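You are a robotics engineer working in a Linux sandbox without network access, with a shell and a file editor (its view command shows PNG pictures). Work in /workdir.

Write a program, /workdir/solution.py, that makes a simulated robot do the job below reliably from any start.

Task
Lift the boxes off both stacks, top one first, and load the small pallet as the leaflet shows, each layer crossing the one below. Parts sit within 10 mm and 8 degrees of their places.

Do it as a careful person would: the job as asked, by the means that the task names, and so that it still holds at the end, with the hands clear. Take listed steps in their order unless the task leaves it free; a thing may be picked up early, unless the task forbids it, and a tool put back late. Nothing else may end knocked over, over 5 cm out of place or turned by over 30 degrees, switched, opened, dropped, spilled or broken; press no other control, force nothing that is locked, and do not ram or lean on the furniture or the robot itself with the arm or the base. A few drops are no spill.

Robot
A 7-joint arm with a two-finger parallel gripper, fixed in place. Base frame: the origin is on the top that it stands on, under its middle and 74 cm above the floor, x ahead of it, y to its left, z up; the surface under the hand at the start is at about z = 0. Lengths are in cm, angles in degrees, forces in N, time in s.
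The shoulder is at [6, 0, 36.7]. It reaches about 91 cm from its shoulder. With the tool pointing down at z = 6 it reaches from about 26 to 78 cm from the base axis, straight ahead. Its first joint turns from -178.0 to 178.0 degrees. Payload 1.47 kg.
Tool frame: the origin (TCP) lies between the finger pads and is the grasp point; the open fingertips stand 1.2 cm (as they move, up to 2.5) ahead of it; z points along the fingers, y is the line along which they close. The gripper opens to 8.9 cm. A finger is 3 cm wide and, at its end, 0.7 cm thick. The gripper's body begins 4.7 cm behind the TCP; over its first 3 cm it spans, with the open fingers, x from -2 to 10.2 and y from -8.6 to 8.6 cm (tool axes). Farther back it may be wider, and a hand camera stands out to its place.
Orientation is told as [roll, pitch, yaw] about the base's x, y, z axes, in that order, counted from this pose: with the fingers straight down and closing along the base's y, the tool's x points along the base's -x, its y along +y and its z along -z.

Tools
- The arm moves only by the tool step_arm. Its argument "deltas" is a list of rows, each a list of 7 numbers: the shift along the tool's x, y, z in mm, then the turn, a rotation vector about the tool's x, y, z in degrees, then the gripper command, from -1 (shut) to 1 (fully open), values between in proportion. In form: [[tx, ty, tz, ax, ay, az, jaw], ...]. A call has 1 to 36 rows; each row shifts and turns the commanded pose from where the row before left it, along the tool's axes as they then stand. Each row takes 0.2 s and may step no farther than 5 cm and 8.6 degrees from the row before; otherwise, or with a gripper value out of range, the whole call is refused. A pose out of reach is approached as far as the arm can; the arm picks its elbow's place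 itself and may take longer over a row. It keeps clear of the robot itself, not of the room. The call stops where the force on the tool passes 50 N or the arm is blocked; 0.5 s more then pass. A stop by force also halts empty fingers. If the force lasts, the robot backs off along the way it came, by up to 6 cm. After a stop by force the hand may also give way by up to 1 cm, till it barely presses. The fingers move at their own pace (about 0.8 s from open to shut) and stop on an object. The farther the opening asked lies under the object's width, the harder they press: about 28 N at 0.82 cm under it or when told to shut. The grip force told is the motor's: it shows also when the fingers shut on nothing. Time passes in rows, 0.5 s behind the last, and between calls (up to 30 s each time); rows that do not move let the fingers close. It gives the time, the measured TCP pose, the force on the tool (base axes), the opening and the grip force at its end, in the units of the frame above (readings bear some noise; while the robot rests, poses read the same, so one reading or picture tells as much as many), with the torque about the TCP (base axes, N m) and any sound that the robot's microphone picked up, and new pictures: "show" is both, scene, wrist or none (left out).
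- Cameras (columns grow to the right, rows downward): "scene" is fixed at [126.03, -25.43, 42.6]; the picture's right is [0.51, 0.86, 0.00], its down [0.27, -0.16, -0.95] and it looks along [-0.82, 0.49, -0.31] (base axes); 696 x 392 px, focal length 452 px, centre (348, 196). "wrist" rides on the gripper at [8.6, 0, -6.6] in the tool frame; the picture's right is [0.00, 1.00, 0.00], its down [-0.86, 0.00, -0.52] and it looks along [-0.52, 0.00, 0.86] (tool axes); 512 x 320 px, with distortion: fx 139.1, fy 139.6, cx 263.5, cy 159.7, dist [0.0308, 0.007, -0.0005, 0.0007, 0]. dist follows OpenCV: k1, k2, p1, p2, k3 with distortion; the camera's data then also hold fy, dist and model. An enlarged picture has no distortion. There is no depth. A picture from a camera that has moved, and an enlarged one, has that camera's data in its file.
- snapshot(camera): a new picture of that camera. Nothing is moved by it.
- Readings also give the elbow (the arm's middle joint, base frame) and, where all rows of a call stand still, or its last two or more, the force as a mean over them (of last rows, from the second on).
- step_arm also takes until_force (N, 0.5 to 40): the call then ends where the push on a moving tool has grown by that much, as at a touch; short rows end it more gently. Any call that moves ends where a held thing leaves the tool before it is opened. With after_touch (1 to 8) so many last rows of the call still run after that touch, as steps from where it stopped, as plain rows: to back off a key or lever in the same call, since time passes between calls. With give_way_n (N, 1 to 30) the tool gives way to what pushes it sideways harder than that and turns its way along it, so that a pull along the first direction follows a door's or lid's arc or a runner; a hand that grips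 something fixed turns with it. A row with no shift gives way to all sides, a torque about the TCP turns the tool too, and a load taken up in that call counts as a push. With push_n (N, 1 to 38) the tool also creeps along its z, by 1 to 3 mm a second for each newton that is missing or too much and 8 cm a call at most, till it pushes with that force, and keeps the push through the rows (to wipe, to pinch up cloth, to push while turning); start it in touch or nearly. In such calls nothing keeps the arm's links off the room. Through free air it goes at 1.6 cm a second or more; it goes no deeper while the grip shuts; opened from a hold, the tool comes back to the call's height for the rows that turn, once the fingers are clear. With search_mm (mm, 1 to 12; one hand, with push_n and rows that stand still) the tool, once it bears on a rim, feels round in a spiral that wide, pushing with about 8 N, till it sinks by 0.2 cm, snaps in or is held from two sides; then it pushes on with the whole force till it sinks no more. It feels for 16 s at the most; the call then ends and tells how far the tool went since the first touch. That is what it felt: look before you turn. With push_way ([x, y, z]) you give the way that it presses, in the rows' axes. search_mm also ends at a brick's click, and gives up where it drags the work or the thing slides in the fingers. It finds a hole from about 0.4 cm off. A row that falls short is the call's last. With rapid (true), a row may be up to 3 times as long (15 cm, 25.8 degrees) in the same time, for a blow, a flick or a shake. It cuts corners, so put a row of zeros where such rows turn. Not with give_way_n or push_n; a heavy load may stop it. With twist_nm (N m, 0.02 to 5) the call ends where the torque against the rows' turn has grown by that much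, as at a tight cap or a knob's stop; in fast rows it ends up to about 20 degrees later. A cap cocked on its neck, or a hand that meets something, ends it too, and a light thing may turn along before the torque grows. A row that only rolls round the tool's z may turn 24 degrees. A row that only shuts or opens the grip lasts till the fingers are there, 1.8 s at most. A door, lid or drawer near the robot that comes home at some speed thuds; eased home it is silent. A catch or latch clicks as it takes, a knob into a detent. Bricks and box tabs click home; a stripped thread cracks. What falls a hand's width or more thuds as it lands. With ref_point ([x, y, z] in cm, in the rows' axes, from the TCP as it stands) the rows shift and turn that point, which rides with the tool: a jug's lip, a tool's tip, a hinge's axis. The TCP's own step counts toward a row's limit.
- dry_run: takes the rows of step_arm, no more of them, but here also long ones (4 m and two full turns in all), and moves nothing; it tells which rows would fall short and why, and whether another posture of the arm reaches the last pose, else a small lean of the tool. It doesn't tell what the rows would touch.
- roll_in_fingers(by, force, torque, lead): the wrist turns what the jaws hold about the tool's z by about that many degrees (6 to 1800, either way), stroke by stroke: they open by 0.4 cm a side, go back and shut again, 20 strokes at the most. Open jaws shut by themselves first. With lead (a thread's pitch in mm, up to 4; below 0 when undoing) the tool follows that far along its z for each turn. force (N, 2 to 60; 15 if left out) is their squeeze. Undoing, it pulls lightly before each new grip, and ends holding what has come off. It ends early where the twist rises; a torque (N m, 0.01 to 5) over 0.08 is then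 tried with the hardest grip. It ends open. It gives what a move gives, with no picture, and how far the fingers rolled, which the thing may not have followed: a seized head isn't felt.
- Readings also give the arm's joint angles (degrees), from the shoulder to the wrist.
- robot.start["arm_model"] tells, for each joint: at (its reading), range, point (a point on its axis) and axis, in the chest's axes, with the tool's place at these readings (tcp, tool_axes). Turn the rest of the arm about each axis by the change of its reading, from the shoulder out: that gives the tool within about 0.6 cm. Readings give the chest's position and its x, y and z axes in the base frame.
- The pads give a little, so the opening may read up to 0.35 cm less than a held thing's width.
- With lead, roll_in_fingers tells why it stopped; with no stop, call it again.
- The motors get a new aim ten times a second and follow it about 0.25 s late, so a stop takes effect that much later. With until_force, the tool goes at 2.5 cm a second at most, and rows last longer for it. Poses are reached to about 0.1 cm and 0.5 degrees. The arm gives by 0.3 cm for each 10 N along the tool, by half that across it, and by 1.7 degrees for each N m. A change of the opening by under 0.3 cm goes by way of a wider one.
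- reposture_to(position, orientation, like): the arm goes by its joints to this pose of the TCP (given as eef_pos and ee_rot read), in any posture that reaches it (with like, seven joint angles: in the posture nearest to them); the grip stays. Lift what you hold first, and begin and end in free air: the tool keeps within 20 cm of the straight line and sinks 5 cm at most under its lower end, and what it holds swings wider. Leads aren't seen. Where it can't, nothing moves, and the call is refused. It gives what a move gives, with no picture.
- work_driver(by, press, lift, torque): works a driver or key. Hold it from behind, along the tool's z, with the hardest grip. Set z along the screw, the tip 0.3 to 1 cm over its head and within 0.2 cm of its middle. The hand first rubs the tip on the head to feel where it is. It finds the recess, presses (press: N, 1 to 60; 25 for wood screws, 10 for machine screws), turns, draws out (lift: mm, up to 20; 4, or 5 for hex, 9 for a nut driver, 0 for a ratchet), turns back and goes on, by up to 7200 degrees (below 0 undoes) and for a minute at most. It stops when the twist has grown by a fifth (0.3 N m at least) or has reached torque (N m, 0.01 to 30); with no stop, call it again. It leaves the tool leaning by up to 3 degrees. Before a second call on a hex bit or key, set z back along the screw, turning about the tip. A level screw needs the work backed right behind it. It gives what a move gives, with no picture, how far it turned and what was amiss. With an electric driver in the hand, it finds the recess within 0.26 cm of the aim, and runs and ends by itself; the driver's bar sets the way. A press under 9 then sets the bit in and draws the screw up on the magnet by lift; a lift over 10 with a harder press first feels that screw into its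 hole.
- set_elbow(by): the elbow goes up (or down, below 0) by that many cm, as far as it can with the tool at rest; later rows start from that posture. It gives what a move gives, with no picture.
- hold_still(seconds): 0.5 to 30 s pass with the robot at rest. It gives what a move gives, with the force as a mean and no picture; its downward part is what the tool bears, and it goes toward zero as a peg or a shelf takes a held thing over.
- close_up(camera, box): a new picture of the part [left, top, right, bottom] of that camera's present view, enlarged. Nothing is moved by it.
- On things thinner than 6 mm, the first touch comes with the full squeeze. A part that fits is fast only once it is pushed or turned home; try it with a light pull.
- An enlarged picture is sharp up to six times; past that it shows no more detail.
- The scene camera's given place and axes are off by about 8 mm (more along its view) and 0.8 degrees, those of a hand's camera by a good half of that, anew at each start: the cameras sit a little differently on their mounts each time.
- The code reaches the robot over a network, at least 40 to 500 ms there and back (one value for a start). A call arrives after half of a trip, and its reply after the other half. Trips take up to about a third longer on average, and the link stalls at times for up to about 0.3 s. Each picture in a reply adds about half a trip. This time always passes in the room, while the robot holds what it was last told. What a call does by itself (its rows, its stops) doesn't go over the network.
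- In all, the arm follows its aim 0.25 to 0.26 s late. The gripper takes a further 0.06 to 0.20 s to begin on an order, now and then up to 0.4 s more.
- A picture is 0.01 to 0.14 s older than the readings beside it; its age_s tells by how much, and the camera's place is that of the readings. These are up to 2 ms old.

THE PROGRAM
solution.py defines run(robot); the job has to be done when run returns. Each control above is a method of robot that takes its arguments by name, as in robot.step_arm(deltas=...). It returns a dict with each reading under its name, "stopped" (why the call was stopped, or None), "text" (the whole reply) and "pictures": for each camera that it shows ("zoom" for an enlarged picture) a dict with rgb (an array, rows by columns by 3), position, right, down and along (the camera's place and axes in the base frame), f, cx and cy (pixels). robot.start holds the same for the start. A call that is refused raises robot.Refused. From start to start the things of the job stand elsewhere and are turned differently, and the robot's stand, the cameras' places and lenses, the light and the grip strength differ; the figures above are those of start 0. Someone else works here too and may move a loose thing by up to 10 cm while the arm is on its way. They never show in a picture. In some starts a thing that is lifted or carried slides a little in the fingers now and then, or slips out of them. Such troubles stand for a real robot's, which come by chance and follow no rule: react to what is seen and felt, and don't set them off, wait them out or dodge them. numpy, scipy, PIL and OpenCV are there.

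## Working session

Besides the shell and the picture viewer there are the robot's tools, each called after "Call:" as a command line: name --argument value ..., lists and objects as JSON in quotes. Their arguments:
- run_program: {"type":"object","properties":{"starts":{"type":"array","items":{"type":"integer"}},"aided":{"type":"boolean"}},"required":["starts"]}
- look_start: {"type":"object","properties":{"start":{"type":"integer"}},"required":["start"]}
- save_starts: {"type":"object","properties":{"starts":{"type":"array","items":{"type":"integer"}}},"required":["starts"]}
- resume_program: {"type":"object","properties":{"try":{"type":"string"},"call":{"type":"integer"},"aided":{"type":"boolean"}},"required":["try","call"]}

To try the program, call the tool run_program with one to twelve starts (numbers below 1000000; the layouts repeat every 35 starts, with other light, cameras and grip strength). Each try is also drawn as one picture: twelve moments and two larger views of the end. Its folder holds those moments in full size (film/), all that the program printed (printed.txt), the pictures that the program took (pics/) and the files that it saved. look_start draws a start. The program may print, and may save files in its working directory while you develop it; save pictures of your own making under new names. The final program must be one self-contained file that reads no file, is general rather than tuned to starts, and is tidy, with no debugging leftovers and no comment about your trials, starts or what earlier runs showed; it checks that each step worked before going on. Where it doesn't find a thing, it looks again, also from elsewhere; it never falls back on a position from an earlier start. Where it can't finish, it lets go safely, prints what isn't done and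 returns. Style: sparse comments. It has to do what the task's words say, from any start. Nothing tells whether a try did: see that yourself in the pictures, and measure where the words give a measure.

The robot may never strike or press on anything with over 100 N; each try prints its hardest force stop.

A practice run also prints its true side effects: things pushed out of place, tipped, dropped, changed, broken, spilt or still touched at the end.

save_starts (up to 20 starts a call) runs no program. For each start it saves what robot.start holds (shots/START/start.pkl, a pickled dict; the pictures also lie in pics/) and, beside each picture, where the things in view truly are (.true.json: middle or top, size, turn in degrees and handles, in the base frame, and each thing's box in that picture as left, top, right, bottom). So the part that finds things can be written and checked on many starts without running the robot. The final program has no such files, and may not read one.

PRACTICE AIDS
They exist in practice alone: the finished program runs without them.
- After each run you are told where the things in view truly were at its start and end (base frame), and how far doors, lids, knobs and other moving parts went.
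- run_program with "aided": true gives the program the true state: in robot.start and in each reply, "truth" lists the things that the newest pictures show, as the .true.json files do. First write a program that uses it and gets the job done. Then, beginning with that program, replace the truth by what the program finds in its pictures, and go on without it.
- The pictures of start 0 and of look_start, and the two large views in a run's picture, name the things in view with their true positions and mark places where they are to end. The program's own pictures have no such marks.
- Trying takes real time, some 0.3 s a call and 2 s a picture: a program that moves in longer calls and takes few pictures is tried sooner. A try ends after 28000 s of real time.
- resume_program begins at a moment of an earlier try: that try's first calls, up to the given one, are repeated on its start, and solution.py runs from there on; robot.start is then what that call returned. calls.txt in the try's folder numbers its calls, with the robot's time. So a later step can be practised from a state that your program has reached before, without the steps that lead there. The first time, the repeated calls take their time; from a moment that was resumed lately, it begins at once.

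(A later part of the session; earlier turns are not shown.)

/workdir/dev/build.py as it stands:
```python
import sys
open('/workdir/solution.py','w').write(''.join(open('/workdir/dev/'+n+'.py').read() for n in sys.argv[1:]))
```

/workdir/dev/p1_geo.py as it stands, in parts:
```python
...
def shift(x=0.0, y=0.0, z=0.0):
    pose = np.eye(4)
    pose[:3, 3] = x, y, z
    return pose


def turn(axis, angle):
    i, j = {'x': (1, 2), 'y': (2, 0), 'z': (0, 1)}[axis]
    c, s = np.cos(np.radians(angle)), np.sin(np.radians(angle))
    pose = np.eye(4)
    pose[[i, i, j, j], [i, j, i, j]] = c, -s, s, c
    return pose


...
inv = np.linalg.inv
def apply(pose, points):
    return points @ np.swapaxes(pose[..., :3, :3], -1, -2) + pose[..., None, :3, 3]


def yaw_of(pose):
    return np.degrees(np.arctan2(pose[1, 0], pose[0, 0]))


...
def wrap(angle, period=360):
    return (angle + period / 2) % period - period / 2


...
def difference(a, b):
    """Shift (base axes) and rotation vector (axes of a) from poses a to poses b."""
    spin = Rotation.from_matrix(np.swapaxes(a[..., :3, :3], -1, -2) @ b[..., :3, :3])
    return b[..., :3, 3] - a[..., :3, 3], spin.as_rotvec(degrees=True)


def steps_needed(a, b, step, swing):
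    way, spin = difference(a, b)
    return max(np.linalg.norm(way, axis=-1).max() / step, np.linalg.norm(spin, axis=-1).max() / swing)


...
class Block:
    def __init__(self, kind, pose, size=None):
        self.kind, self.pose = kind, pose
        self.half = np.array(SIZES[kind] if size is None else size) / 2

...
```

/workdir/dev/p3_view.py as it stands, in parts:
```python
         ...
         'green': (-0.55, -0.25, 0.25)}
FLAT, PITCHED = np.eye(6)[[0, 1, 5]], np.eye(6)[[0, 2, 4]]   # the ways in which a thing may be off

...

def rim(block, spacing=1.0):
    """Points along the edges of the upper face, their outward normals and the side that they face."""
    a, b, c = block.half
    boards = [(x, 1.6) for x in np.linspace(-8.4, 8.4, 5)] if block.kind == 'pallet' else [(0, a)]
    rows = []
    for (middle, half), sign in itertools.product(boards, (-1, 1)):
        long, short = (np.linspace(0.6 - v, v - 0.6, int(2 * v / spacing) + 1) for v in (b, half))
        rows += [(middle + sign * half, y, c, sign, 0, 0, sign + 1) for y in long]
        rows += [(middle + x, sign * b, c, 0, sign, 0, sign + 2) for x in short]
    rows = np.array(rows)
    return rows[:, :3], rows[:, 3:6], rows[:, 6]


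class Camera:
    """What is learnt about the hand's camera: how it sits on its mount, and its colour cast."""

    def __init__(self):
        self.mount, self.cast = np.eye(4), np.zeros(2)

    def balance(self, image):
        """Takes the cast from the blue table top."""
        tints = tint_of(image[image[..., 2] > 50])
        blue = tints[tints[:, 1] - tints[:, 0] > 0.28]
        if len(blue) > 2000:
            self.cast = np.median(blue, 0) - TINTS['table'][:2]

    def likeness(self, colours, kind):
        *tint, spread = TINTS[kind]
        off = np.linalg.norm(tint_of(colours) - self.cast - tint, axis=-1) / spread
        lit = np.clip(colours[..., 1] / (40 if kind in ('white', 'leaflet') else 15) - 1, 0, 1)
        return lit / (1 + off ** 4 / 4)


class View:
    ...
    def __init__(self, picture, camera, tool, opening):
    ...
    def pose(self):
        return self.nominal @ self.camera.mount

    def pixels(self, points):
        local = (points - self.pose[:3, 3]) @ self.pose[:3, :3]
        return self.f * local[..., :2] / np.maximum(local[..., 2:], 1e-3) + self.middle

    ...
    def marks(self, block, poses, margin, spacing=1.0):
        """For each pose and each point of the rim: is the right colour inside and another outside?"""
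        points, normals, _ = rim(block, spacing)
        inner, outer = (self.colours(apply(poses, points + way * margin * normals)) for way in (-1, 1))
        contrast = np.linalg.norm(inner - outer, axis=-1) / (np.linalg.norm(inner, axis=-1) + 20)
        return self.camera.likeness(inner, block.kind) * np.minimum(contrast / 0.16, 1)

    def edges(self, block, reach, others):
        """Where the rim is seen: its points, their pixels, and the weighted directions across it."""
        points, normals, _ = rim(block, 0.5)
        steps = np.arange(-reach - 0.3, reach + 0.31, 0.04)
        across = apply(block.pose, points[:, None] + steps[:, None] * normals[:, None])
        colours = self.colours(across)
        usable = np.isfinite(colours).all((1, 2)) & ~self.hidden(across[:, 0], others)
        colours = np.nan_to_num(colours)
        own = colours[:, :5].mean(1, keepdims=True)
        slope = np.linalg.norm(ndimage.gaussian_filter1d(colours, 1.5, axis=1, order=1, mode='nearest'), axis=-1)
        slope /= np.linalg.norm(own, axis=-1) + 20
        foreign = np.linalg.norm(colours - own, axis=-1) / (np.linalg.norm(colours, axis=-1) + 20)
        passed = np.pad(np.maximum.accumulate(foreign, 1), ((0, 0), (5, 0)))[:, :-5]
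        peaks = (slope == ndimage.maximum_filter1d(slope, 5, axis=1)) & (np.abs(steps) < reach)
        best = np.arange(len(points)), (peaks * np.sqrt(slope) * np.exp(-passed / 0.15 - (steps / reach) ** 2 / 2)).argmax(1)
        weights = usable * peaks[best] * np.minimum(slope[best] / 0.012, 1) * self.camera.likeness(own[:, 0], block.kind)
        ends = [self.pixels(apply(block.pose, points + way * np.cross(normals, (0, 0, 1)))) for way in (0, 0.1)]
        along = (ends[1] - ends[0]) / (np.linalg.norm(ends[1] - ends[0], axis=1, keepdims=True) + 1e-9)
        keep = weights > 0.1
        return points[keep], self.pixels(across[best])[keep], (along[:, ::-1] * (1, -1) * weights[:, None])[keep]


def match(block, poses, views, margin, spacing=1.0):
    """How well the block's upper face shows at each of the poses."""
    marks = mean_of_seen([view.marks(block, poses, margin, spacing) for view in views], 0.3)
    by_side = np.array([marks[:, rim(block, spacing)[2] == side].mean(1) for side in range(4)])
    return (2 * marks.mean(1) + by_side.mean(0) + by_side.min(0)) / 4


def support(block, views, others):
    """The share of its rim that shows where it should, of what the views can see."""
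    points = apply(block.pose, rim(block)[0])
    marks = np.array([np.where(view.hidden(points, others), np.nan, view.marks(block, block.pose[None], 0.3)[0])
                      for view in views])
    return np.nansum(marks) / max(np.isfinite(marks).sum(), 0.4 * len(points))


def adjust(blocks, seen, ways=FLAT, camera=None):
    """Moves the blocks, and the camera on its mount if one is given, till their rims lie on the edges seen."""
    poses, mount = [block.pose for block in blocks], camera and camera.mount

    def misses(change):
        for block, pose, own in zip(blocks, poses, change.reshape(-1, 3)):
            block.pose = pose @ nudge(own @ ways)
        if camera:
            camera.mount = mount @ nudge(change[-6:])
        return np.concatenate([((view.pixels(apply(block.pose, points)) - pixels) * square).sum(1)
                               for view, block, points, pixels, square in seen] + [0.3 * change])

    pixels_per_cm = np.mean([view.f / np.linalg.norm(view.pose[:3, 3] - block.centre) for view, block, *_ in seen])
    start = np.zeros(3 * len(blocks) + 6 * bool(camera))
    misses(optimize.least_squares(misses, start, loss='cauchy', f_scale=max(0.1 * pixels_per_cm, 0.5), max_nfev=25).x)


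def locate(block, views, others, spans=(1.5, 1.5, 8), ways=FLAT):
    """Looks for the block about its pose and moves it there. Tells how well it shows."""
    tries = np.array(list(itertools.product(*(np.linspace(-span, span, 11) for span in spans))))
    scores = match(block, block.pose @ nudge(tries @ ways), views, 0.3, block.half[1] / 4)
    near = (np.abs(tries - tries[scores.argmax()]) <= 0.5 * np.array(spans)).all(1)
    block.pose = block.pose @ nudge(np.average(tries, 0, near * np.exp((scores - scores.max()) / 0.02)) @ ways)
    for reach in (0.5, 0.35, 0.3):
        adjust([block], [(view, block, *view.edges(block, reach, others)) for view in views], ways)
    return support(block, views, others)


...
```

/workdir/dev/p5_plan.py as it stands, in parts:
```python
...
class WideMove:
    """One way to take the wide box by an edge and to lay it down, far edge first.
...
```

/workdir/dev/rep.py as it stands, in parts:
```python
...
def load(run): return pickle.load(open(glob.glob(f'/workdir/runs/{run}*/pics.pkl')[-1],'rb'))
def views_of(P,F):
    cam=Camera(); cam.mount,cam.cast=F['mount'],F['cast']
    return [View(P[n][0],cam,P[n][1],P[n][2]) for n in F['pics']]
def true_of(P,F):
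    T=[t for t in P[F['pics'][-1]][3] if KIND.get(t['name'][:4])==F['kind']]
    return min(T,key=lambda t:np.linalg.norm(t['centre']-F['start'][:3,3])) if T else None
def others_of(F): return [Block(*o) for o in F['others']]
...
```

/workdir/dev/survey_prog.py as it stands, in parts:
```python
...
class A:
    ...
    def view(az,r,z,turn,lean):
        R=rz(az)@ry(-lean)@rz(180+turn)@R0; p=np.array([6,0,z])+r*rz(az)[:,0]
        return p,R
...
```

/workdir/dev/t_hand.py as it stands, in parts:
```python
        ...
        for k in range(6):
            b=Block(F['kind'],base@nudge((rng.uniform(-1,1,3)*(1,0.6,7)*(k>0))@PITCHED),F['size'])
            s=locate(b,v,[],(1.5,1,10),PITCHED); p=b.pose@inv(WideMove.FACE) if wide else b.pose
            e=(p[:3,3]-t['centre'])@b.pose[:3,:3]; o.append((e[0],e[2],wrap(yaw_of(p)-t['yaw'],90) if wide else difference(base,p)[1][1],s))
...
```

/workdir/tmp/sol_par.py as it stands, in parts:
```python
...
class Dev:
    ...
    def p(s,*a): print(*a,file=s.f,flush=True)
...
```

```bash
cd /workdir; python3 - <<'E'
s=open('dev/p3_view.py').read()
a=s.index('def rim('); b=s.index('class Camera')
s=s[:a]+'''def rim(block, spacing=1.0):
    """Points along the edges of the upper face: their outward normals, their tangents and the side they are on.

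    Where an end face is turned to the camera, its two flanks stand in for the faint edge above it.
    """
    def along(half):
        return np.linspace(0.6 - half, half - 0.6, int(2 * half / spacing) + 1)

    a, b, c = block.half
    boards = [(x, 1.6) for x in np.linspace(-8.4, 8.4, 5)] if block.kind == 'pallet' else [(0, a)]
    rows = []
    for (middle, half), sign in itertools.product(boards, (-1, 1)):
        rows += [(middle + x, sign * b, c, 0, sign, 0, 1, 0, 0, sign + 2) for x in along(half)]
        if sign == block.end_seen:
            rows += [(sign * a, y * b, z, 0, y, 0, 0, 0, 1, sign + 1) for z in along(c)[1:] for y in (-1, 1)]
        else:
            rows += [(middle + sign * half, y, c, sign, 0, 0, 0, 1, 0, sign + 1) for y in along(b)]
    return np.split(np.array(rows), (3, 6, 9), axis=1)


'''+s[b:]
s=s.replace("points, normals, _ = rim(block, spacing)","points, normals, *_ = rim(block, spacing)")
s=s.replace("points, normals, _ = rim(block, 0.5)","points, normals, tangents, _ = rim(block, 0.5)")
s=s.replace('''        ends = [self.pixels(apply(block.pose, points + way * np.cross(normals, (0, 0, 1)))) for way in (0, 0.1)]
        along = (ends[1] - ends[0]) / (np.linalg.norm(ends[1] - ends[0], axis=1, keepdims=True) + 1e-9)
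''','''        along = self.pixels(apply(block.pose, points + 0.1 * tangents)) - self.pixels(apply(block.pose, points))
        along /= np.linalg.norm(along, axis=1, keepdims=True) + 1e-9
''')
s=s.replace("rim(block, spacing)[2] == side]","rim(block, spacing)[3][:, 0] == side]")
open('dev/p3_view.py','w').write(s)
s=open('dev/p1_geo.py').read()
s=s.replace('''    def __init__(self, kind, pose, size=None):
        self.kind, self.pose = kind, pose
''','''    def __init__(self, kind, pose, size=None, end_seen=0):
        self.kind, self.pose, self.end_seen = kind, pose, end_seen
''')
open('dev/p1_geo.py','w').write(s)
s=open('dev/t_hand.py').read()
s=s.replace("F['size'])\n","eval(os.environ.get('WS','(19,5,5)')) if wide else F['size'])\n            cx=apply(inv(base),v[0].pose[None,:3,3])[0,0]; b.end_seen=np.sign(cx)*(abs(cx)>b.half[0]+1.5)\n").replace("rng=","import os\nrng=")
open('dev/t_hand.py','w').write(s)
E
python3 dev/t_hand.py 017_start145; for w in "(19,4.8,5)" "(18.8,4.85,5)" "(18.8,4.9,4.7)"; do echo $w; WS=$w python3 - <<'E'
import os
exec(open('/workdir/dev/rep.py').read().split("if __name__")[0])
for run in('017_start145','017_start141'):
  P,FF=load(run)
  for F in FF:
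    if F['who'].startswith('face') and F['kind']=='wide':
        t=true_of(P,F); b=Block('wide',F['start'],eval(os.environ['WS'])); s=locate(b,views_of(P,F),[],(1.5,1,10),PITCHED); p=b.pose@inv(WideMove.FACE)
        print(((p[:3,3]-t['centre'])@b.pose[:3,:3])[[0,2]],round(wrap(yaw_of(p)-t['yaw'],90),1),end=' | ')
print()
E
done
```

```text
9 wide x [0.43 0.44 0.45 0.44 0.44 0.44] z [-0.43 -0.43 -0.44 -0.43 -0.43 -0.43] a [2. 2. 2. 2. 2. 2.] s [0.99 0.99 0.99 0.99 0.99 0.99]
10 wide x [0.42 0.42 0.42 0.42 0.42 0.42] z [-0.26 -0.25 -0.25 -0.25 -0.25 -0.26] a [1. 1. 1. 1. 1. 1.] s [0.92 0.92 0.93 0.93 0.93 0.92]
11 wide x [0.35 0.36 0.34 0.34 0.36 0.37] z [-0.29 -0.3  -0.29 -0.28 -0.31 -0.31] a [1. 1. 1. 1. 1. 1.] s [0.77 0.77 0.77 0.76 0.77 0.77]
33 brown x [0.26 1.4  0.28 2.18 0.19 0.28] z [ 0.03  0.04  0.04  0.01 -0.38  0.03] a [ 0.  0.  0.  0. -5.  0.] s [0.7  0.52 0.7  0.5  0.57 0.7 ]
42 brown x [0.39 0.43 0.43 0.41 0.41 0.43] z [-0.21 -0.22 -0.22 -0.22 -0.22 -0.2 ] a [1. 1. 1. 1. 1. 1.] s [0.79 0.79 0.78 0.79 0.79 0.78]
45 brown x [0.38 0.37 0.38 0.38 0.38 0.37] z [-0.09 -0.09 -0.09 -0.09 -0.08 -0.09] a [-1. -1. -1. -1. -1. -1.] s [0.91 0.91 0.91 0.91 0.91 0.91]
017_start145 26 mean [ 0.08 -0.04  0.1   0.84] std [0.34 0.13 1.04 0.07]
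(19,4.8,5)
[ 0.15 -0.07] -0.2 | [ 0.76 -0.14] -0.6 | [ 0.18 -0.04] -0.5 | [-0.02  0.14] 0.1 | [-0.24 -0.02] -0.8 | [0.14 0.14] 0.5 | 
(18.8,4.85,5)
[ 0.23 -0.14] 0.9 | [ 0.28 -0.1 ] 1.0 | [ 0.19 -0.1 ] 0.4 | [-0.11  0.06] -1.2 | [-0.2  -0.05] -1.3 | [0.18 0.12] 0.1 | 
(18.8,4.9,4.7)
[ 0.3  -0.07] 1.5 | [0.29 0.01] 1.1 | [0.22 0.01] 0.6 | [-0.17  0.13] -1.7 | [-0.24  0.06] -1.5 | [0.16 0.22] -0.2 | 
```

```bash
cd /workdir; cat > dev/t_hand2.py <<'E'
exec(open('/workdir/dev/rep.py').read().split("if __name__")[0])
cases=[]
for run in sys.argv[1:]:
    P,FF=load(run); done=set()
    for F in FF:
        n=F['pics'][0]
        if not F['who'].startswith('face') or n in done or F['kind']=='wide': continue
        done.add(n); t=true_of(P,F); v=views_of(P,F)
        if t is None or t['tilt']>2: continue
        base=shift(*t['centre'])@turn('z',t['yaw']); d=(F['start'][:3,3]-base[:3,3])@base[:3,1]; base=base@shift(0,d)
        if apply(inv(base),v[0].pose[None,:3,3])[0,0]<0: base=base@turn('z',180)
        cases.append((n,F['kind'],base,v,apply(inv(base),v[0].pose[None,:3,3])[0]))
for size in ((13,5.6,4.8),(12.8,5.6,4.8),(12.8,5.5,4.8),(12.6,5.5,4.7)):
    o=[]
    for n,kind,base,v,c in cases:
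        b=Block(kind,base,size,end_seen=int(c[0]>8)); s=locate(b,v,[],(1.5,1,10),PITCHED); d=difference(base,b.pose)
        o.append((*(d[0]@base[:3,:3])[[0,2]],d[1][1],s))
    o=np.array(o); print(size,'mean',o.mean(0),'std',o.std(0)); print('  x',o[:,0])
print('  c',np.array([c[0] for *_,c in cases]))
E
python3 dev/t_hand2.py 017_start145
```

```text
(13, 5.6, 4.8) mean [-0.25 -0.   -0.07  0.83] std [0.08 0.08 0.87 0.05]
  x [-0.16 -0.34 -0.32 -0.28 -0.31 -0.26 -0.2  -0.2  -0.38 -0.39 -0.15 -0.18 -0.23 -0.25 -0.24 -0.24 -0.33 -0.23 -0.08 -0.18 -0.3  -0.32 -0.16]
(12.8, 5.6, 4.8) mean [-0.15 -0.02  0.21  0.81] std [0.08 0.11 1.42 0.08]
  x [-0.06 -0.23 -0.22 -0.18 -0.21 -0.12 -0.13 -0.1  -0.32 -0.28 -0.05 -0.08 -0.13 -0.16 -0.14 -0.14 -0.23 -0.13 -0.   -0.09 -0.18 -0.22 -0.06]
(12.8, 5.5, 4.8) mean [-0.1   0.08 -0.07  0.84] std [0.07 0.08 0.88 0.05]
  x [-0.03 -0.2  -0.18 -0.15 -0.18 -0.12 -0.05 -0.04 -0.27 -0.22  0.02 -0.04 -0.1  -0.12 -0.1  -0.1  -0.14 -0.06  0.02 -0.06 -0.12 -0.15 -0.02]
(12.6, 5.5, 4.7) mean [-0.    0.12  0.19  0.81] std [0.07 0.11 1.45 0.07]
  x [ 0.08 -0.11 -0.08 -0.04 -0.07  0.05  0.05  0.06 -0.15 -0.12  0.11  0.06  0.01 -0.01 -0.   -0.   -0.05  0.04  0.1   0.02 -0.03 -0.06  0.07]
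  c [ 8.34  8.1   8.1   8.23  8.24 10.03 10.29 10.26 10.17 10.04 10.09  8.38  8.23  8.29  8.25  8.28 10.06  9.92  6.88  6.94 10.16 10.22  8.31]
```

```bash
cd /workdir; python3 - <<'E'
s=open('dev/p3_view.py').read()
s=s.replace("FLAT, PITCHED = np.eye(6)[[0, 1, 5]], np.eye(6)[[0, 2, 4]]   # the ways in which a thing may be off","ANY = np.eye(6)   # the ways in which a thing may be off\nFLAT, PITCHED, ROLLED = ANY[[0, 1, 5]], ANY[[0, 2, 4]], ANY[[1, 2, 3]]")
s=s.replace("change.reshape(-1, 3))","change.reshape(-1, len(ways)))").replace("np.zeros(3 * len(blocks)","np.zeros(len(ways) * len(blocks)")
s=s.replace('''    for reach in (0.5, 0.35, 0.3):
        adjust([block], [(view, block, *view.edges(block, reach, others)) for view in views], ways)
    return support(block, views, others)
''','''    return refine(block, views, others, ways)
''')
s=s.replace('''def locate(block''','''def refine(block, views, others, ways):
    for reach in (0.5, 0.35, 0.3):
        adjust([block], [(view, block, *view.edges(block, reach, others)) for view in views], ways)
    return support(block, views, others)


def locate(block''')
open('dev/p3_view.py','w').write(s)
E
cat > dev/t_free.py <<'E'
exec(open('/workdir/dev/rep.py').read().split("if __name__")[0])
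for run in sys.argv[1:]:
    P,FF=load(run); o=[]
    for F in FF:
        if not F['who'].startswith('confirm') or F['pics'][0]>95: continue
        t=true_of(P,F); v=views_of(P,F); b=Block(F['kind'],F['end']); s=refine(b,v,others_of(F),ANY); d=difference(F['end'],b.pose)
        bad=t is None or t['tilt']>2 or abs(t['centre'][2]-F['end'][2,3])>0.5
        if bad or steps_needed(F['end'],b.pose,0.6,4)>1: print(F['pics'],F['who'],F['kind'],'%.2f->%.2f'%(F['sup'],s),d[0],d[1].round(),'true dz',t and (round(t['centre'][2]-F['end'][2,3],1),t['tilt']))
        if not bad: o.append(np.r_[d])
    print(np.mean(o,0),np.std(o,0))
E
python3 dev/t_free.py 017_start145
```

```text
[48] confirm<inspect brown 0.88->0.90 [-0.18 -0.15 -0.03] [ 7. -1.  0.] true dz (np.float64(0.0), 0)
[76] confirm<check white 0.83->0.83 [-0.    0.01 -0.02] [-0. -1.  0.] true dz (np.float64(2.2), 22)
[77] confirm<carry_carton white 0.63->0.64 [0.05 0.01 0.14] [-1.  1.  0.] true dz (np.float64(2.2), 22)
[82] confirm<inspect white 0.74->0.98 [-0.81  0.02  2.64] [  2. -19.   3.] true dz (np.float64(2.2), 22)
[83] confirm<carry_carton white 0.64->0.64 [ 0.01 -0.11  0.01] [2. 2. 0.] true dz (np.float64(2.2), 22)
[84] confirm<inspect white 0.76->0.97 [-0.81  0.02  2.58] [  2. -20.   3.] true dz (np.float64(2.2), 22)
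[88] confirm<check green 0.59->0.61 [-0.43  0.33  0.37] [21. -1.  1.] true dz (np.float64(0.2), 22)
[89] confirm<check green 0.53->0.54 [-0.03 -0.   -0.19] [1. 0. 0.] true dz (np.float64(0.2), 22)
[-0.03 -0.02 -0.07  0.14 -0.08  0.01] [0.06 0.05 0.07 1.4  0.74 0.16]
```

```bash
cd /workdir/dev; wc -l p*.py x_dev.py; cat b.sh; cat p1_geo.py p2_arm.py
```

```text
  272 p1_geo.py
  141 p2_arm.py
  203 p3_view.py
  177 p4_eye.py
  204 p5_plan.py
  192 p6_job.py
   74 x_dev.py
 1263 total
#!/bin/sh
python3 /workdir/dev/build.py p1_geo p2_arm p3_view p4_eye p5_plan p6_job "$@" && python3 -c "import ast;ast.parse(open('/workdir/solution.py').read())"
"""Loads the small pallet as its leaflet shows: the wide box, then three crossed pinwheels.

Lengths are in cm, angles in degrees, poses are 4 x 4 matrices in the base frame.
"""
import itertools

import cv2
import numpy as np
from scipy import ndimage, optimize
from scipy.spatial.transform import Rotation

CARTON = (13.0, 5.6, 4.8)
SIZES = {'pallet': (20.0, 20.0, 3.1), 'leaflet': (42.0, 30.5, 0.4), 'wide': (19.0, 19.0, 5.0),
         'brown': CARTON, 'white': CARTON, 'green': CARTON}
WEIGHTS = {'brown': 3.6, 'white': 2.3, 'green': 1.0}
LAYERS = {'brown': -1, 'white': 1, 'green': -1}   # from the bottom up, with the way that each pinwheel turns
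ORDER = ['wide', *LAYERS]
GAP = 0.5                                         # between the cartons of a layer
OPEN = 8.9
SHOULDER = np.array([6.0, 0.0, 36.7])
DOWN = np.diag([-1.0, 1.0, -1.0, 1.0])


class Trouble(Exception):
    """A step did not work out."""


# ---------------------------------------------------------------- geometry

def shift(x=0.0, y=0.0, z=0.0):
    pose = np.eye(4)
    pose[:3, 3] = x, y, z
    return pose


def turn(axis, angle):
    i, j = {'x': (1, 2), 'y': (2, 0), 'z': (0, 1)}[axis]
    c, s = np.cos(np.radians(angle)), np.sin(np.radians(angle))
    pose = np.eye(4)
    pose[[i, i, j, j], [i, j, i, j]] = c, -s, s, c
    return pose


def nudge(six):
    """Poses from shifts and rotation vectors."""
    pose = np.tile(np.eye(4), (*six.shape[:-1], 1, 1))
    pose[..., :3, 3], pose[..., :3, :3] = six[..., :3], Rotation.from_rotvec(six[..., 3:], degrees=True).as_matrix()
    return pose


inv = np.linalg.inv


def apply(pose, points):
    return points @ np.swapaxes(pose[..., :3, :3], -1, -2) + pose[..., None, :3, 3]


def yaw_of(pose):
    return np.degrees(np.arctan2(pose[1, 0], pose[0, 0]))


def tilt_of(pose):
    return np.degrees(np.arccos(np.clip(pose[2, 2], -1, 1)))


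def bearing(point):
    return np.degrees(np.arctan2(point[1] - SHOULDER[1], point[0] - SHOULDER[0]))


def wrap(angle, period=360):
    return (angle + period / 2) % period - period / 2


def radius(points):
    return np.linalg.norm((points - SHOULDER)[..., :2], axis=-1)


def raised(pose, height):
    """The pose, lifted to that height if it lies lower."""
    return shift(z=max(0.0, height - pose[2, 3])) @ pose


def difference(a, b):
    """Shift (base axes) and rotation vector (axes of a) from poses a to poses b."""
    spin = Rotation.from_matrix(np.swapaxes(a[..., :3, :3], -1, -2) @ b[..., :3, :3])
    return b[..., :3, 3] - a[..., :3, 3], spin.as_rotvec(degrees=True)


def steps_needed(a, b, step, swing):
    way, spin = difference(a, b)
    return max(np.linalg.norm(way, axis=-1).max() / step, np.linalg.norm(spin, axis=-1).max() / swing)


def between(a, b, share):
    way, spin = difference(a, b)
    pose = a.copy()
    pose[..., :3, 3] += way * share
    pose[..., :3, :3] = a[..., :3, :3] @ Rotation.from_rotvec(spin * share, degrees=True).as_matrix()
    return pose


def line(*stops, count=5):
    return np.array([between(a, b, share) for a, b in zip(stops, stops[1:]) for share in np.linspace(0, 1, count)])


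class Block:
    def __init__(self, kind, pose, size=None, end_seen=0):
        self.kind, self.pose, self.end_seen = kind, pose, end_seen
        self.half = np.array(SIZES[kind] if size is None else size) / 2

    @property
    def centre(self):
        return self.pose[:3, 3]

    @property
    def top(self):
        return self.centre[2] + np.abs(self.pose[2, :3]) @ self.half

    def distance(self, points):
        out = np.abs((points - self.centre) @ self.pose[:3, :3]) - self.half
        return np.linalg.norm(np.maximum(out, 0), axis=-1) + np.minimum(out.max(-1), 0)

    def hides(self, eye, points):
        """Which of the points have this block between them and the eye."""
        start = (eye - self.centre) @ self.pose[:3, :3]
        rays = (points - eye) @ self.pose[:3, :3] + 1e-9
        a, b = (-self.half - start) / rays, (self.half - start) / rays
        return np.maximum(np.minimum(a, b).max(-1), 0) < np.minimum(np.maximum(a, b).min(-1), 0.99)

    def skin(self, counts=(5, 3, 2)):
        grid = itertools.product(*(np.linspace(-1, 1, n) for n in counts))
        return np.array(list(grid)) * self.half


# ---------------------------------------------------------------- the robot's shape

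STAND = [Block('plate', shift(0.2, 3.8, 5), (29.4, 35.2, 10)),
         Block('post', shift(-10, 16, 50), (8, 8, 100))]
TRUNK = Block('trunk', shift(6, 0, 27), (13, 13, 34))


def tip_ahead(opening):
    """How far the fingertips stand ahead of the TCP; they swing on 5.5 cm links."""
    return np.sqrt(5.5 ** 2 - (opening / 2 - 0.9) ** 2) - 3.0


def hand_spheres(opening):
    """Rows of x, y, z and radius in the tool frame."""
    h, t, shut = opening / 2, tip_ahead(opening), OPEN - opening
    finger = [(1.15, h + .33, t - .33, .33), (1.15, h + .33, t - 1.8, .33), (1.15, h + .33, t - 3.3, .33),
              (.55, h + .65, t - 1.4, .62), (.55, h + .65, t - 2.9, .62), (.7, h + .7, t - 4.3, .8),
              (.4, h + 2.5, t - 6.1, 1.0), (.2, 7.85 - .36 * shut, -6.5 + .42 * shut, .8)]
    fingers = [(sx * x, sy * y, z, r) for x, y, z, r in finger for sx in (-1, 1) for sy in (-1, 1)]
    body = [(0, y, -6.6, 2.2) for y in (-4.2, 0, 4.2)] + [(x, y, -10.3, 2.9) for x in (-1.1, 1.1) for y in (-3, 3)]
    camera = [(9.2, 0, -7.6, 2.4), (6, 0, -10.5, 1.5)]
    wrist = [(0, -4.6, -14.8, 2.8), (0, 0, -15, 4.8), (0, 0, -19, 5.2), (0, 0, -23, 5), (0, 0, -27, 5)]
    return np.array(fingers + body + camera + wrist)


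PADS, BEHIND_PADS, HOUSING = slice(24), slice(24, None), slice(32, None)   # parts of those rows
CAMERA = np.array([[8.6, 0, -6.6]])


class Room:
    """What the arm has to keep clear of: the things of the job, and all that stays where it is."""

    def __init__(self):
        self.things, self.fixtures = [], list(STAND)

    def of_kind(self, kind):
        return [thing for thing in self.things if thing.kind == kind]

    def blocks(self, *but):
        return self.fixtures + [thing for thing in self.things if thing not in but]

    def beneath(self, box):
        """The boxes under this one that are still to be loaded."""
        return [thing for thing in self.things if thing.kind in ORDER[ORDER.index(box.kind) + 1:]
                and box.distance(np.append(thing.centre[:2], box.centre[2])) < 0]

    def skyline(self):
        return max([10.0] + [thing.top for thing in self.things])

    def distance(self, points, but=()):
        gap = points[..., 2].copy()
        for block in self.blocks(*but):
            near = np.linalg.norm(points - block.centre, axis=-1) < np.linalg.norm(block.half) + 12
            gap[near] = np.minimum(gap[near], block.distance(points[near]))
        return gap

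    def clearance(self, poses, spheres, but=()):
        """The least gap for each pose of the spheres."""
        points = apply(poses, spheres[:, :3])
        return (np.minimum(self.distance(points, but), TRUNK.distance(points)) - spheres[:, 3]).min(-1)


class Kinematics:
    """The arm's model; every method works on many postures at once."""
    REACH, WRIST_OFFSET, WRIST_BEHIND = 64.88, 7.6, 24.7

    def __init__(self, start):
        model, chest = start['arm_model'], np.array([0, 0, SHOULDER[2]])
        self.at, self.limits = np.array(model['at']), np.array(model['range'])
        self.points = np.array(model['point']) + chest
        self.axes = np.array(model['axis']) / np.linalg.norm(model['axis'], axis=1)[:, None]
        self.tool = shift(*(model['tcp'] + chest))
        self.tool[:3, :3] = Rotation.from_matrix(np.transpose(model['tool_axes'])).as_matrix()

    def forward(self, q):
        chain, points, axes = np.tile(np.eye(4), (len(q), 1, 1)), [], []
        for point, axis, angle in zip(self.points, self.axes, np.radians(q - self.at).T):
            points.append(chain[:, :3, :3] @ point + chain[:, :3, 3])
            axes.append(chain[:, :3, :3] @ axis)
            k, angle = np.cross(np.eye(3), axis), angle[:, None, None]
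            chain[:, :3, :3] = chain[:, :3, :3] @ (np.eye(3) + np.sin(angle) * k + (1 - np.cos(angle)) * k @ k)
            chain[:, :3, 3] = points[-1] - chain[:, :3, :3] @ point
        return chain @ self.tool, np.stack(points, 1), np.stack(axes, 1)

    def approach(self, q, goal, rounds, like=None):
        """Least-motion steps toward the goal, as the arm itself takes them. Gives postures and misses."""
        for _ in range(rounds):
            tool, points, axes = self.forward(q)
            way, spin = difference(tool, goal)
            error = np.hstack([way / 30, np.radians(np.einsum('nij,nj->ni', tool[:, :3, :3], spin))])
            cols = np.concatenate([np.cross(axes, tool[:, None, :3, 3] - points) / 30, axes], 2)
            rows = cols.transpose(0, 2, 1)
            drift = np.zeros_like(q) if like is None else 0.2 * np.radians(like - q)
            wanted = error[..., None] - rows @ drift[..., None]
            step = np.degrees(drift + (cols @ np.linalg.solve(rows @ cols + 3e-4 * np.eye(6), wanted))[..., 0])
            q = q + step / np.maximum(1, np.abs(step).max(1, keepdims=True) / 20)
            q = np.clip(q, self.limits[:, 0], self.limits[:, 1])
        return q, 30 * np.linalg.norm(error, axis=1)

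    def solve(self, goals, seeds):
        q, _ = self.approach(seeds, goals, 30, like=seeds)
        return self.approach(q, goals, 12)

    def follow(self, q, stops):
        """Postures along straight moves through stops (candidates x stops x 4 x 4), and the worst miss."""
        trail, worst, here = [q], np.zeros(len(q)), self.forward(q)[0]
        for stop in np.swapaxes(stops, 0, 1):
            count = int(steps_needed(here, stop, 3, 8)) + 1
            for i in range(count):
                q, miss = self.approach(q, between(here, stop, (i + 1) / count), 4)
                trail.append(q)
                worst = np.maximum(worst, miss)
            here = stop
        return np.stack(trail, 1), worst

    def spare_reach(self, goals):
        """By how much the outstretched arm would overshoot these poses."""
        local = apply(inv(goals), SHOULDER[None])[..., 0, :]
        across = np.hypot(local[..., 0], local[..., 1]) - self.WRIST_OFFSET
        return self.REACH - np.hypot(across, local[..., 2] + self.WRIST_BEHIND)

    def ease(self, trail, room, spheres=None, but=()):
        """The least room, in cm, that the links have along each trail; 5 degrees from a stop count as 1."""
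        q = trail.reshape(-1, 7)
        tool, points, axes = self.forward(q)
        elbow, wrist = points[:, 3], points[:, 4]
        upper = np.stack([SHOULDER + (elbow - SHOULDER) * s for s in (0.35, 0.7, 1)], 1)
        fore = np.stack([wrist - axes[:, 4] * back for back in (0, 7, 14, 21, 28)], 1)
        bulge = fore[:, :3] - 4.5 * axes[:, None, 5]
        hand = hand_spheres(OPEN)[HOUSING][:9]
        hand_points = apply(tool, hand[:, :3])
        to_links = np.linalg.norm(hand_points[:, :, None] - np.hstack([upper, fore[:, 1:]])[:, None], axis=-1)
        gaps = [room.distance(upper).min(1) - 7, room.distance(fore).min(1) - 4.8, room.distance(bulge).min(1) - 4,
                TRUNK.distance(fore[:, :3]).min(1) - 5, (to_links.min(2) - hand[:, 3]).min(1) - 5.5,
                np.minimum(q - self.limits[:, 0], self.limits[:, 1] - q).min(1) / 5 - 1]
        if spheres is not None:
            gaps.append(room.clearance(tool, spheres, but))
        return np.min(gaps, axis=0).reshape(trail.shape[:2]).min(1)


# ---------------------------------------------------------------- moving

class Arm:
    def __init__(self, robot, room):
        self.robot, self.room = robot, room
        self.model = Kinematics(robot.start)
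        self.reading = robot.start
        self.aim, self.jaw = self.pose, OPEN

    @property
    def pose(self):
        pose = shift(*self.reading['eef_pos'])
        pose[:3, :3] = Rotation.from_euler('xyz', self.reading['ee_rot'], degrees=True).as_matrix()
        return pose @ DOWN

    @property
    def joints(self):
        return np.array([self.reading['joint angles']], float)

    @property
    def opening(self):
        return self.reading['opening']

    def rows(self, poses, jaws):
        rows = []
        for here, there, jaw in zip([self.aim] + poses, poses, jaws):
            way, spin = difference(here, there)
            rows.append([float(v) for v in (*(10 * way @ here[:3, :3]), *spin, 2 * jaw / OPEN - 1)])
        return rows

    def play(self, poses, jaws=None, **options):
        """One row for each pose. Tells whether all of them ran."""
        jaws = [self.jaw] * len(poses) if jaws is None else jaws
        for i in range(0, len(poses), 36):
            part, openings = poses[i:i + 36], jaws[i:i + 36]
            self.reading = self.robot.step_arm(deltas=self.rows(part, openings), **options)
            self.aim, self.jaw = part[-1], openings[-1]
            if self.reading['stopped'] or steps_needed(self.pose, self.aim, 1, 3) > 1:
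                self.aim = self.pose
                return False
        return True

    def spaced(self, stops, step):
        """Poses through the stops, at most a step apart, that start and end gently."""
        stops = [self.aim, *stops]
        marks = np.cumsum([0] + [steps_needed(a, b, step, min(7, 3 * step)) + 1e-6 for a, b in zip(stops, stops[1:])])
        poses = []
        for a, b, begin, end in zip(stops, stops[1:], marks, marks[1:]):
            ticks = [begin]
            while ticks[-1] < end:
                ticks.append(ticks[-1] + min(1, 0.35 + 0.5 * min(ticks[-1], marks[-1] - ticks[-1])))
            poses += [between(a, b, (tick - begin) / (ticks[-1] - begin)) for tick in ticks[1:]]
        return poses

    def move(self, *stops, step=3.5, **options):
        return self.play(self.spaced(stops, step), **options)

    def go(self, *stops, **options):
        if not self.move(*stops, **options):
            raise Trouble(f"a move ended short ({self.reading['stopped'] or 'out of reach'})")

    def settle(self, goal):
        """Takes out what is left between the goal and the measured pose."""
        if 1 < steps_needed(self.pose, goal, 0.12, 0.5) < 6:
            self.play([goal @ inv(self.pose) @ self.aim] * 2)

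    def reaches(self, *stops):
        reply = self.robot.dry_run(deltas=self.rows(list(stops), [self.jaw] * len(stops)))
        return 'every row is in reach' in reply['text']

    def grip(self, opening):
        self.play([self.aim], [opening])

    def holds(self, width):
        return self.jaw == 0 and width - 0.6 < self.opening < width + 2.2

    def at_height(self, pose, height):
        """The pose lifted to that height, and drawn in or out as far as the arm's reach asks."""
        pose, outward = raised(pose, height), turn('z', bearing(pose[:3, 3]))[:3, 0]
        for _ in range(15):
            spare = self.model.spare_reach(pose)
            pose = shift(*(outward * (int(spare > 44) - int(spare < 1)))) @ pose
        return pose

    def rise(self, height):
        if self.aim[2, 3] < height - 0.5:
            self.go(self.at_height(self.aim, height))

    def seeds(self, goal, sideways=False):
        """First guesses of the posture, elbow up."""
        heading = bearing(apply(goal, np.array([[0, 0, -self.model.WRIST_BEHIND]]))[0])
        wrists = itertools.product((-100, 0, 100), (-90, 90)) if sideways else [(0, wrap(heading - yaw_of(goal)))]
        return np.array([[heading - j3 / 2, 15, j3, 105, j5, 70, j7] for j5, j7 in wrists for j3 in (0, -50, 50)])

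    def options(self, routes, sideways=False):
        """Ways for the arm to follow the routes: which route each is for, and its trail of postures."""
        seeds = [self.seeds(route[0], sideways) for route in routes]
        which = np.repeat(np.arange(len(routes)), len(seeds[0]))
        routes = np.array(routes)[which]
        q, miss = self.model.solve(routes[:, 0], np.vstack(seeds))
        fits = miss < 0.1
        if not fits.any():
            return which[:0], np.zeros((0, 1, 7))
        trail, miss = self.model.follow(q[fits], routes[fits])
        return which[fits][miss < 0.15], trail[miss < 0.15]

    def way_is_clear(self, start, end):
        trail = np.linspace(start, end, 25)[None, 1:-1]
        return self.model.ease(trail, self.room, hand_spheres(OPEN))[0] > 0.5

    def swing(self, q, depth=2):
        goal = self.model.forward(q[None])[0][0]
        angles = Rotation.from_matrix((goal @ DOWN)[:3, :3]).as_euler('xyz', degrees=True)
        try:
            self.reading = self.robot.reposture_to(position=goal[:3, 3].tolist(), orientation=angles.tolist(),
                                                   like=q.tolist())
        except self.robot.Refused:
            if not depth:
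                raise Trouble('the arm found no way to its next posture') from None
            self.swing((self.joints[0] + q) / 2, depth - 1)
            return self.swing(q, depth - 1)
        self.aim = self.pose if self.reading['stopped'] else goal
        if self.reading['stopped']:
            raise Trouble(f"a change of posture ended short ({self.reading['stopped']})")

    def travel(self, q):
        """Takes the empty hand over everything to that posture. Tells whether there was a clear way."""
        goal = self.model.forward(q[None])[0]
        for extra in (4, 10, 18, 26):
            height = self.room.skyline() + extra
            here = self.model.approach(self.joints, self.at_height(self.aim, height)[None], 15)[0][0]
            there = self.model.approach(q[None], self.at_height(goal[0], height)[None], 15)[0][0]
            if self.way_is_clear(here, there):
                self.rise(height)
                self.swing(there)
                if steps_needed(self.aim, goal[0], 0.3, 1) > 1:
                    self.go(goal[0])
                return True
        return False
```

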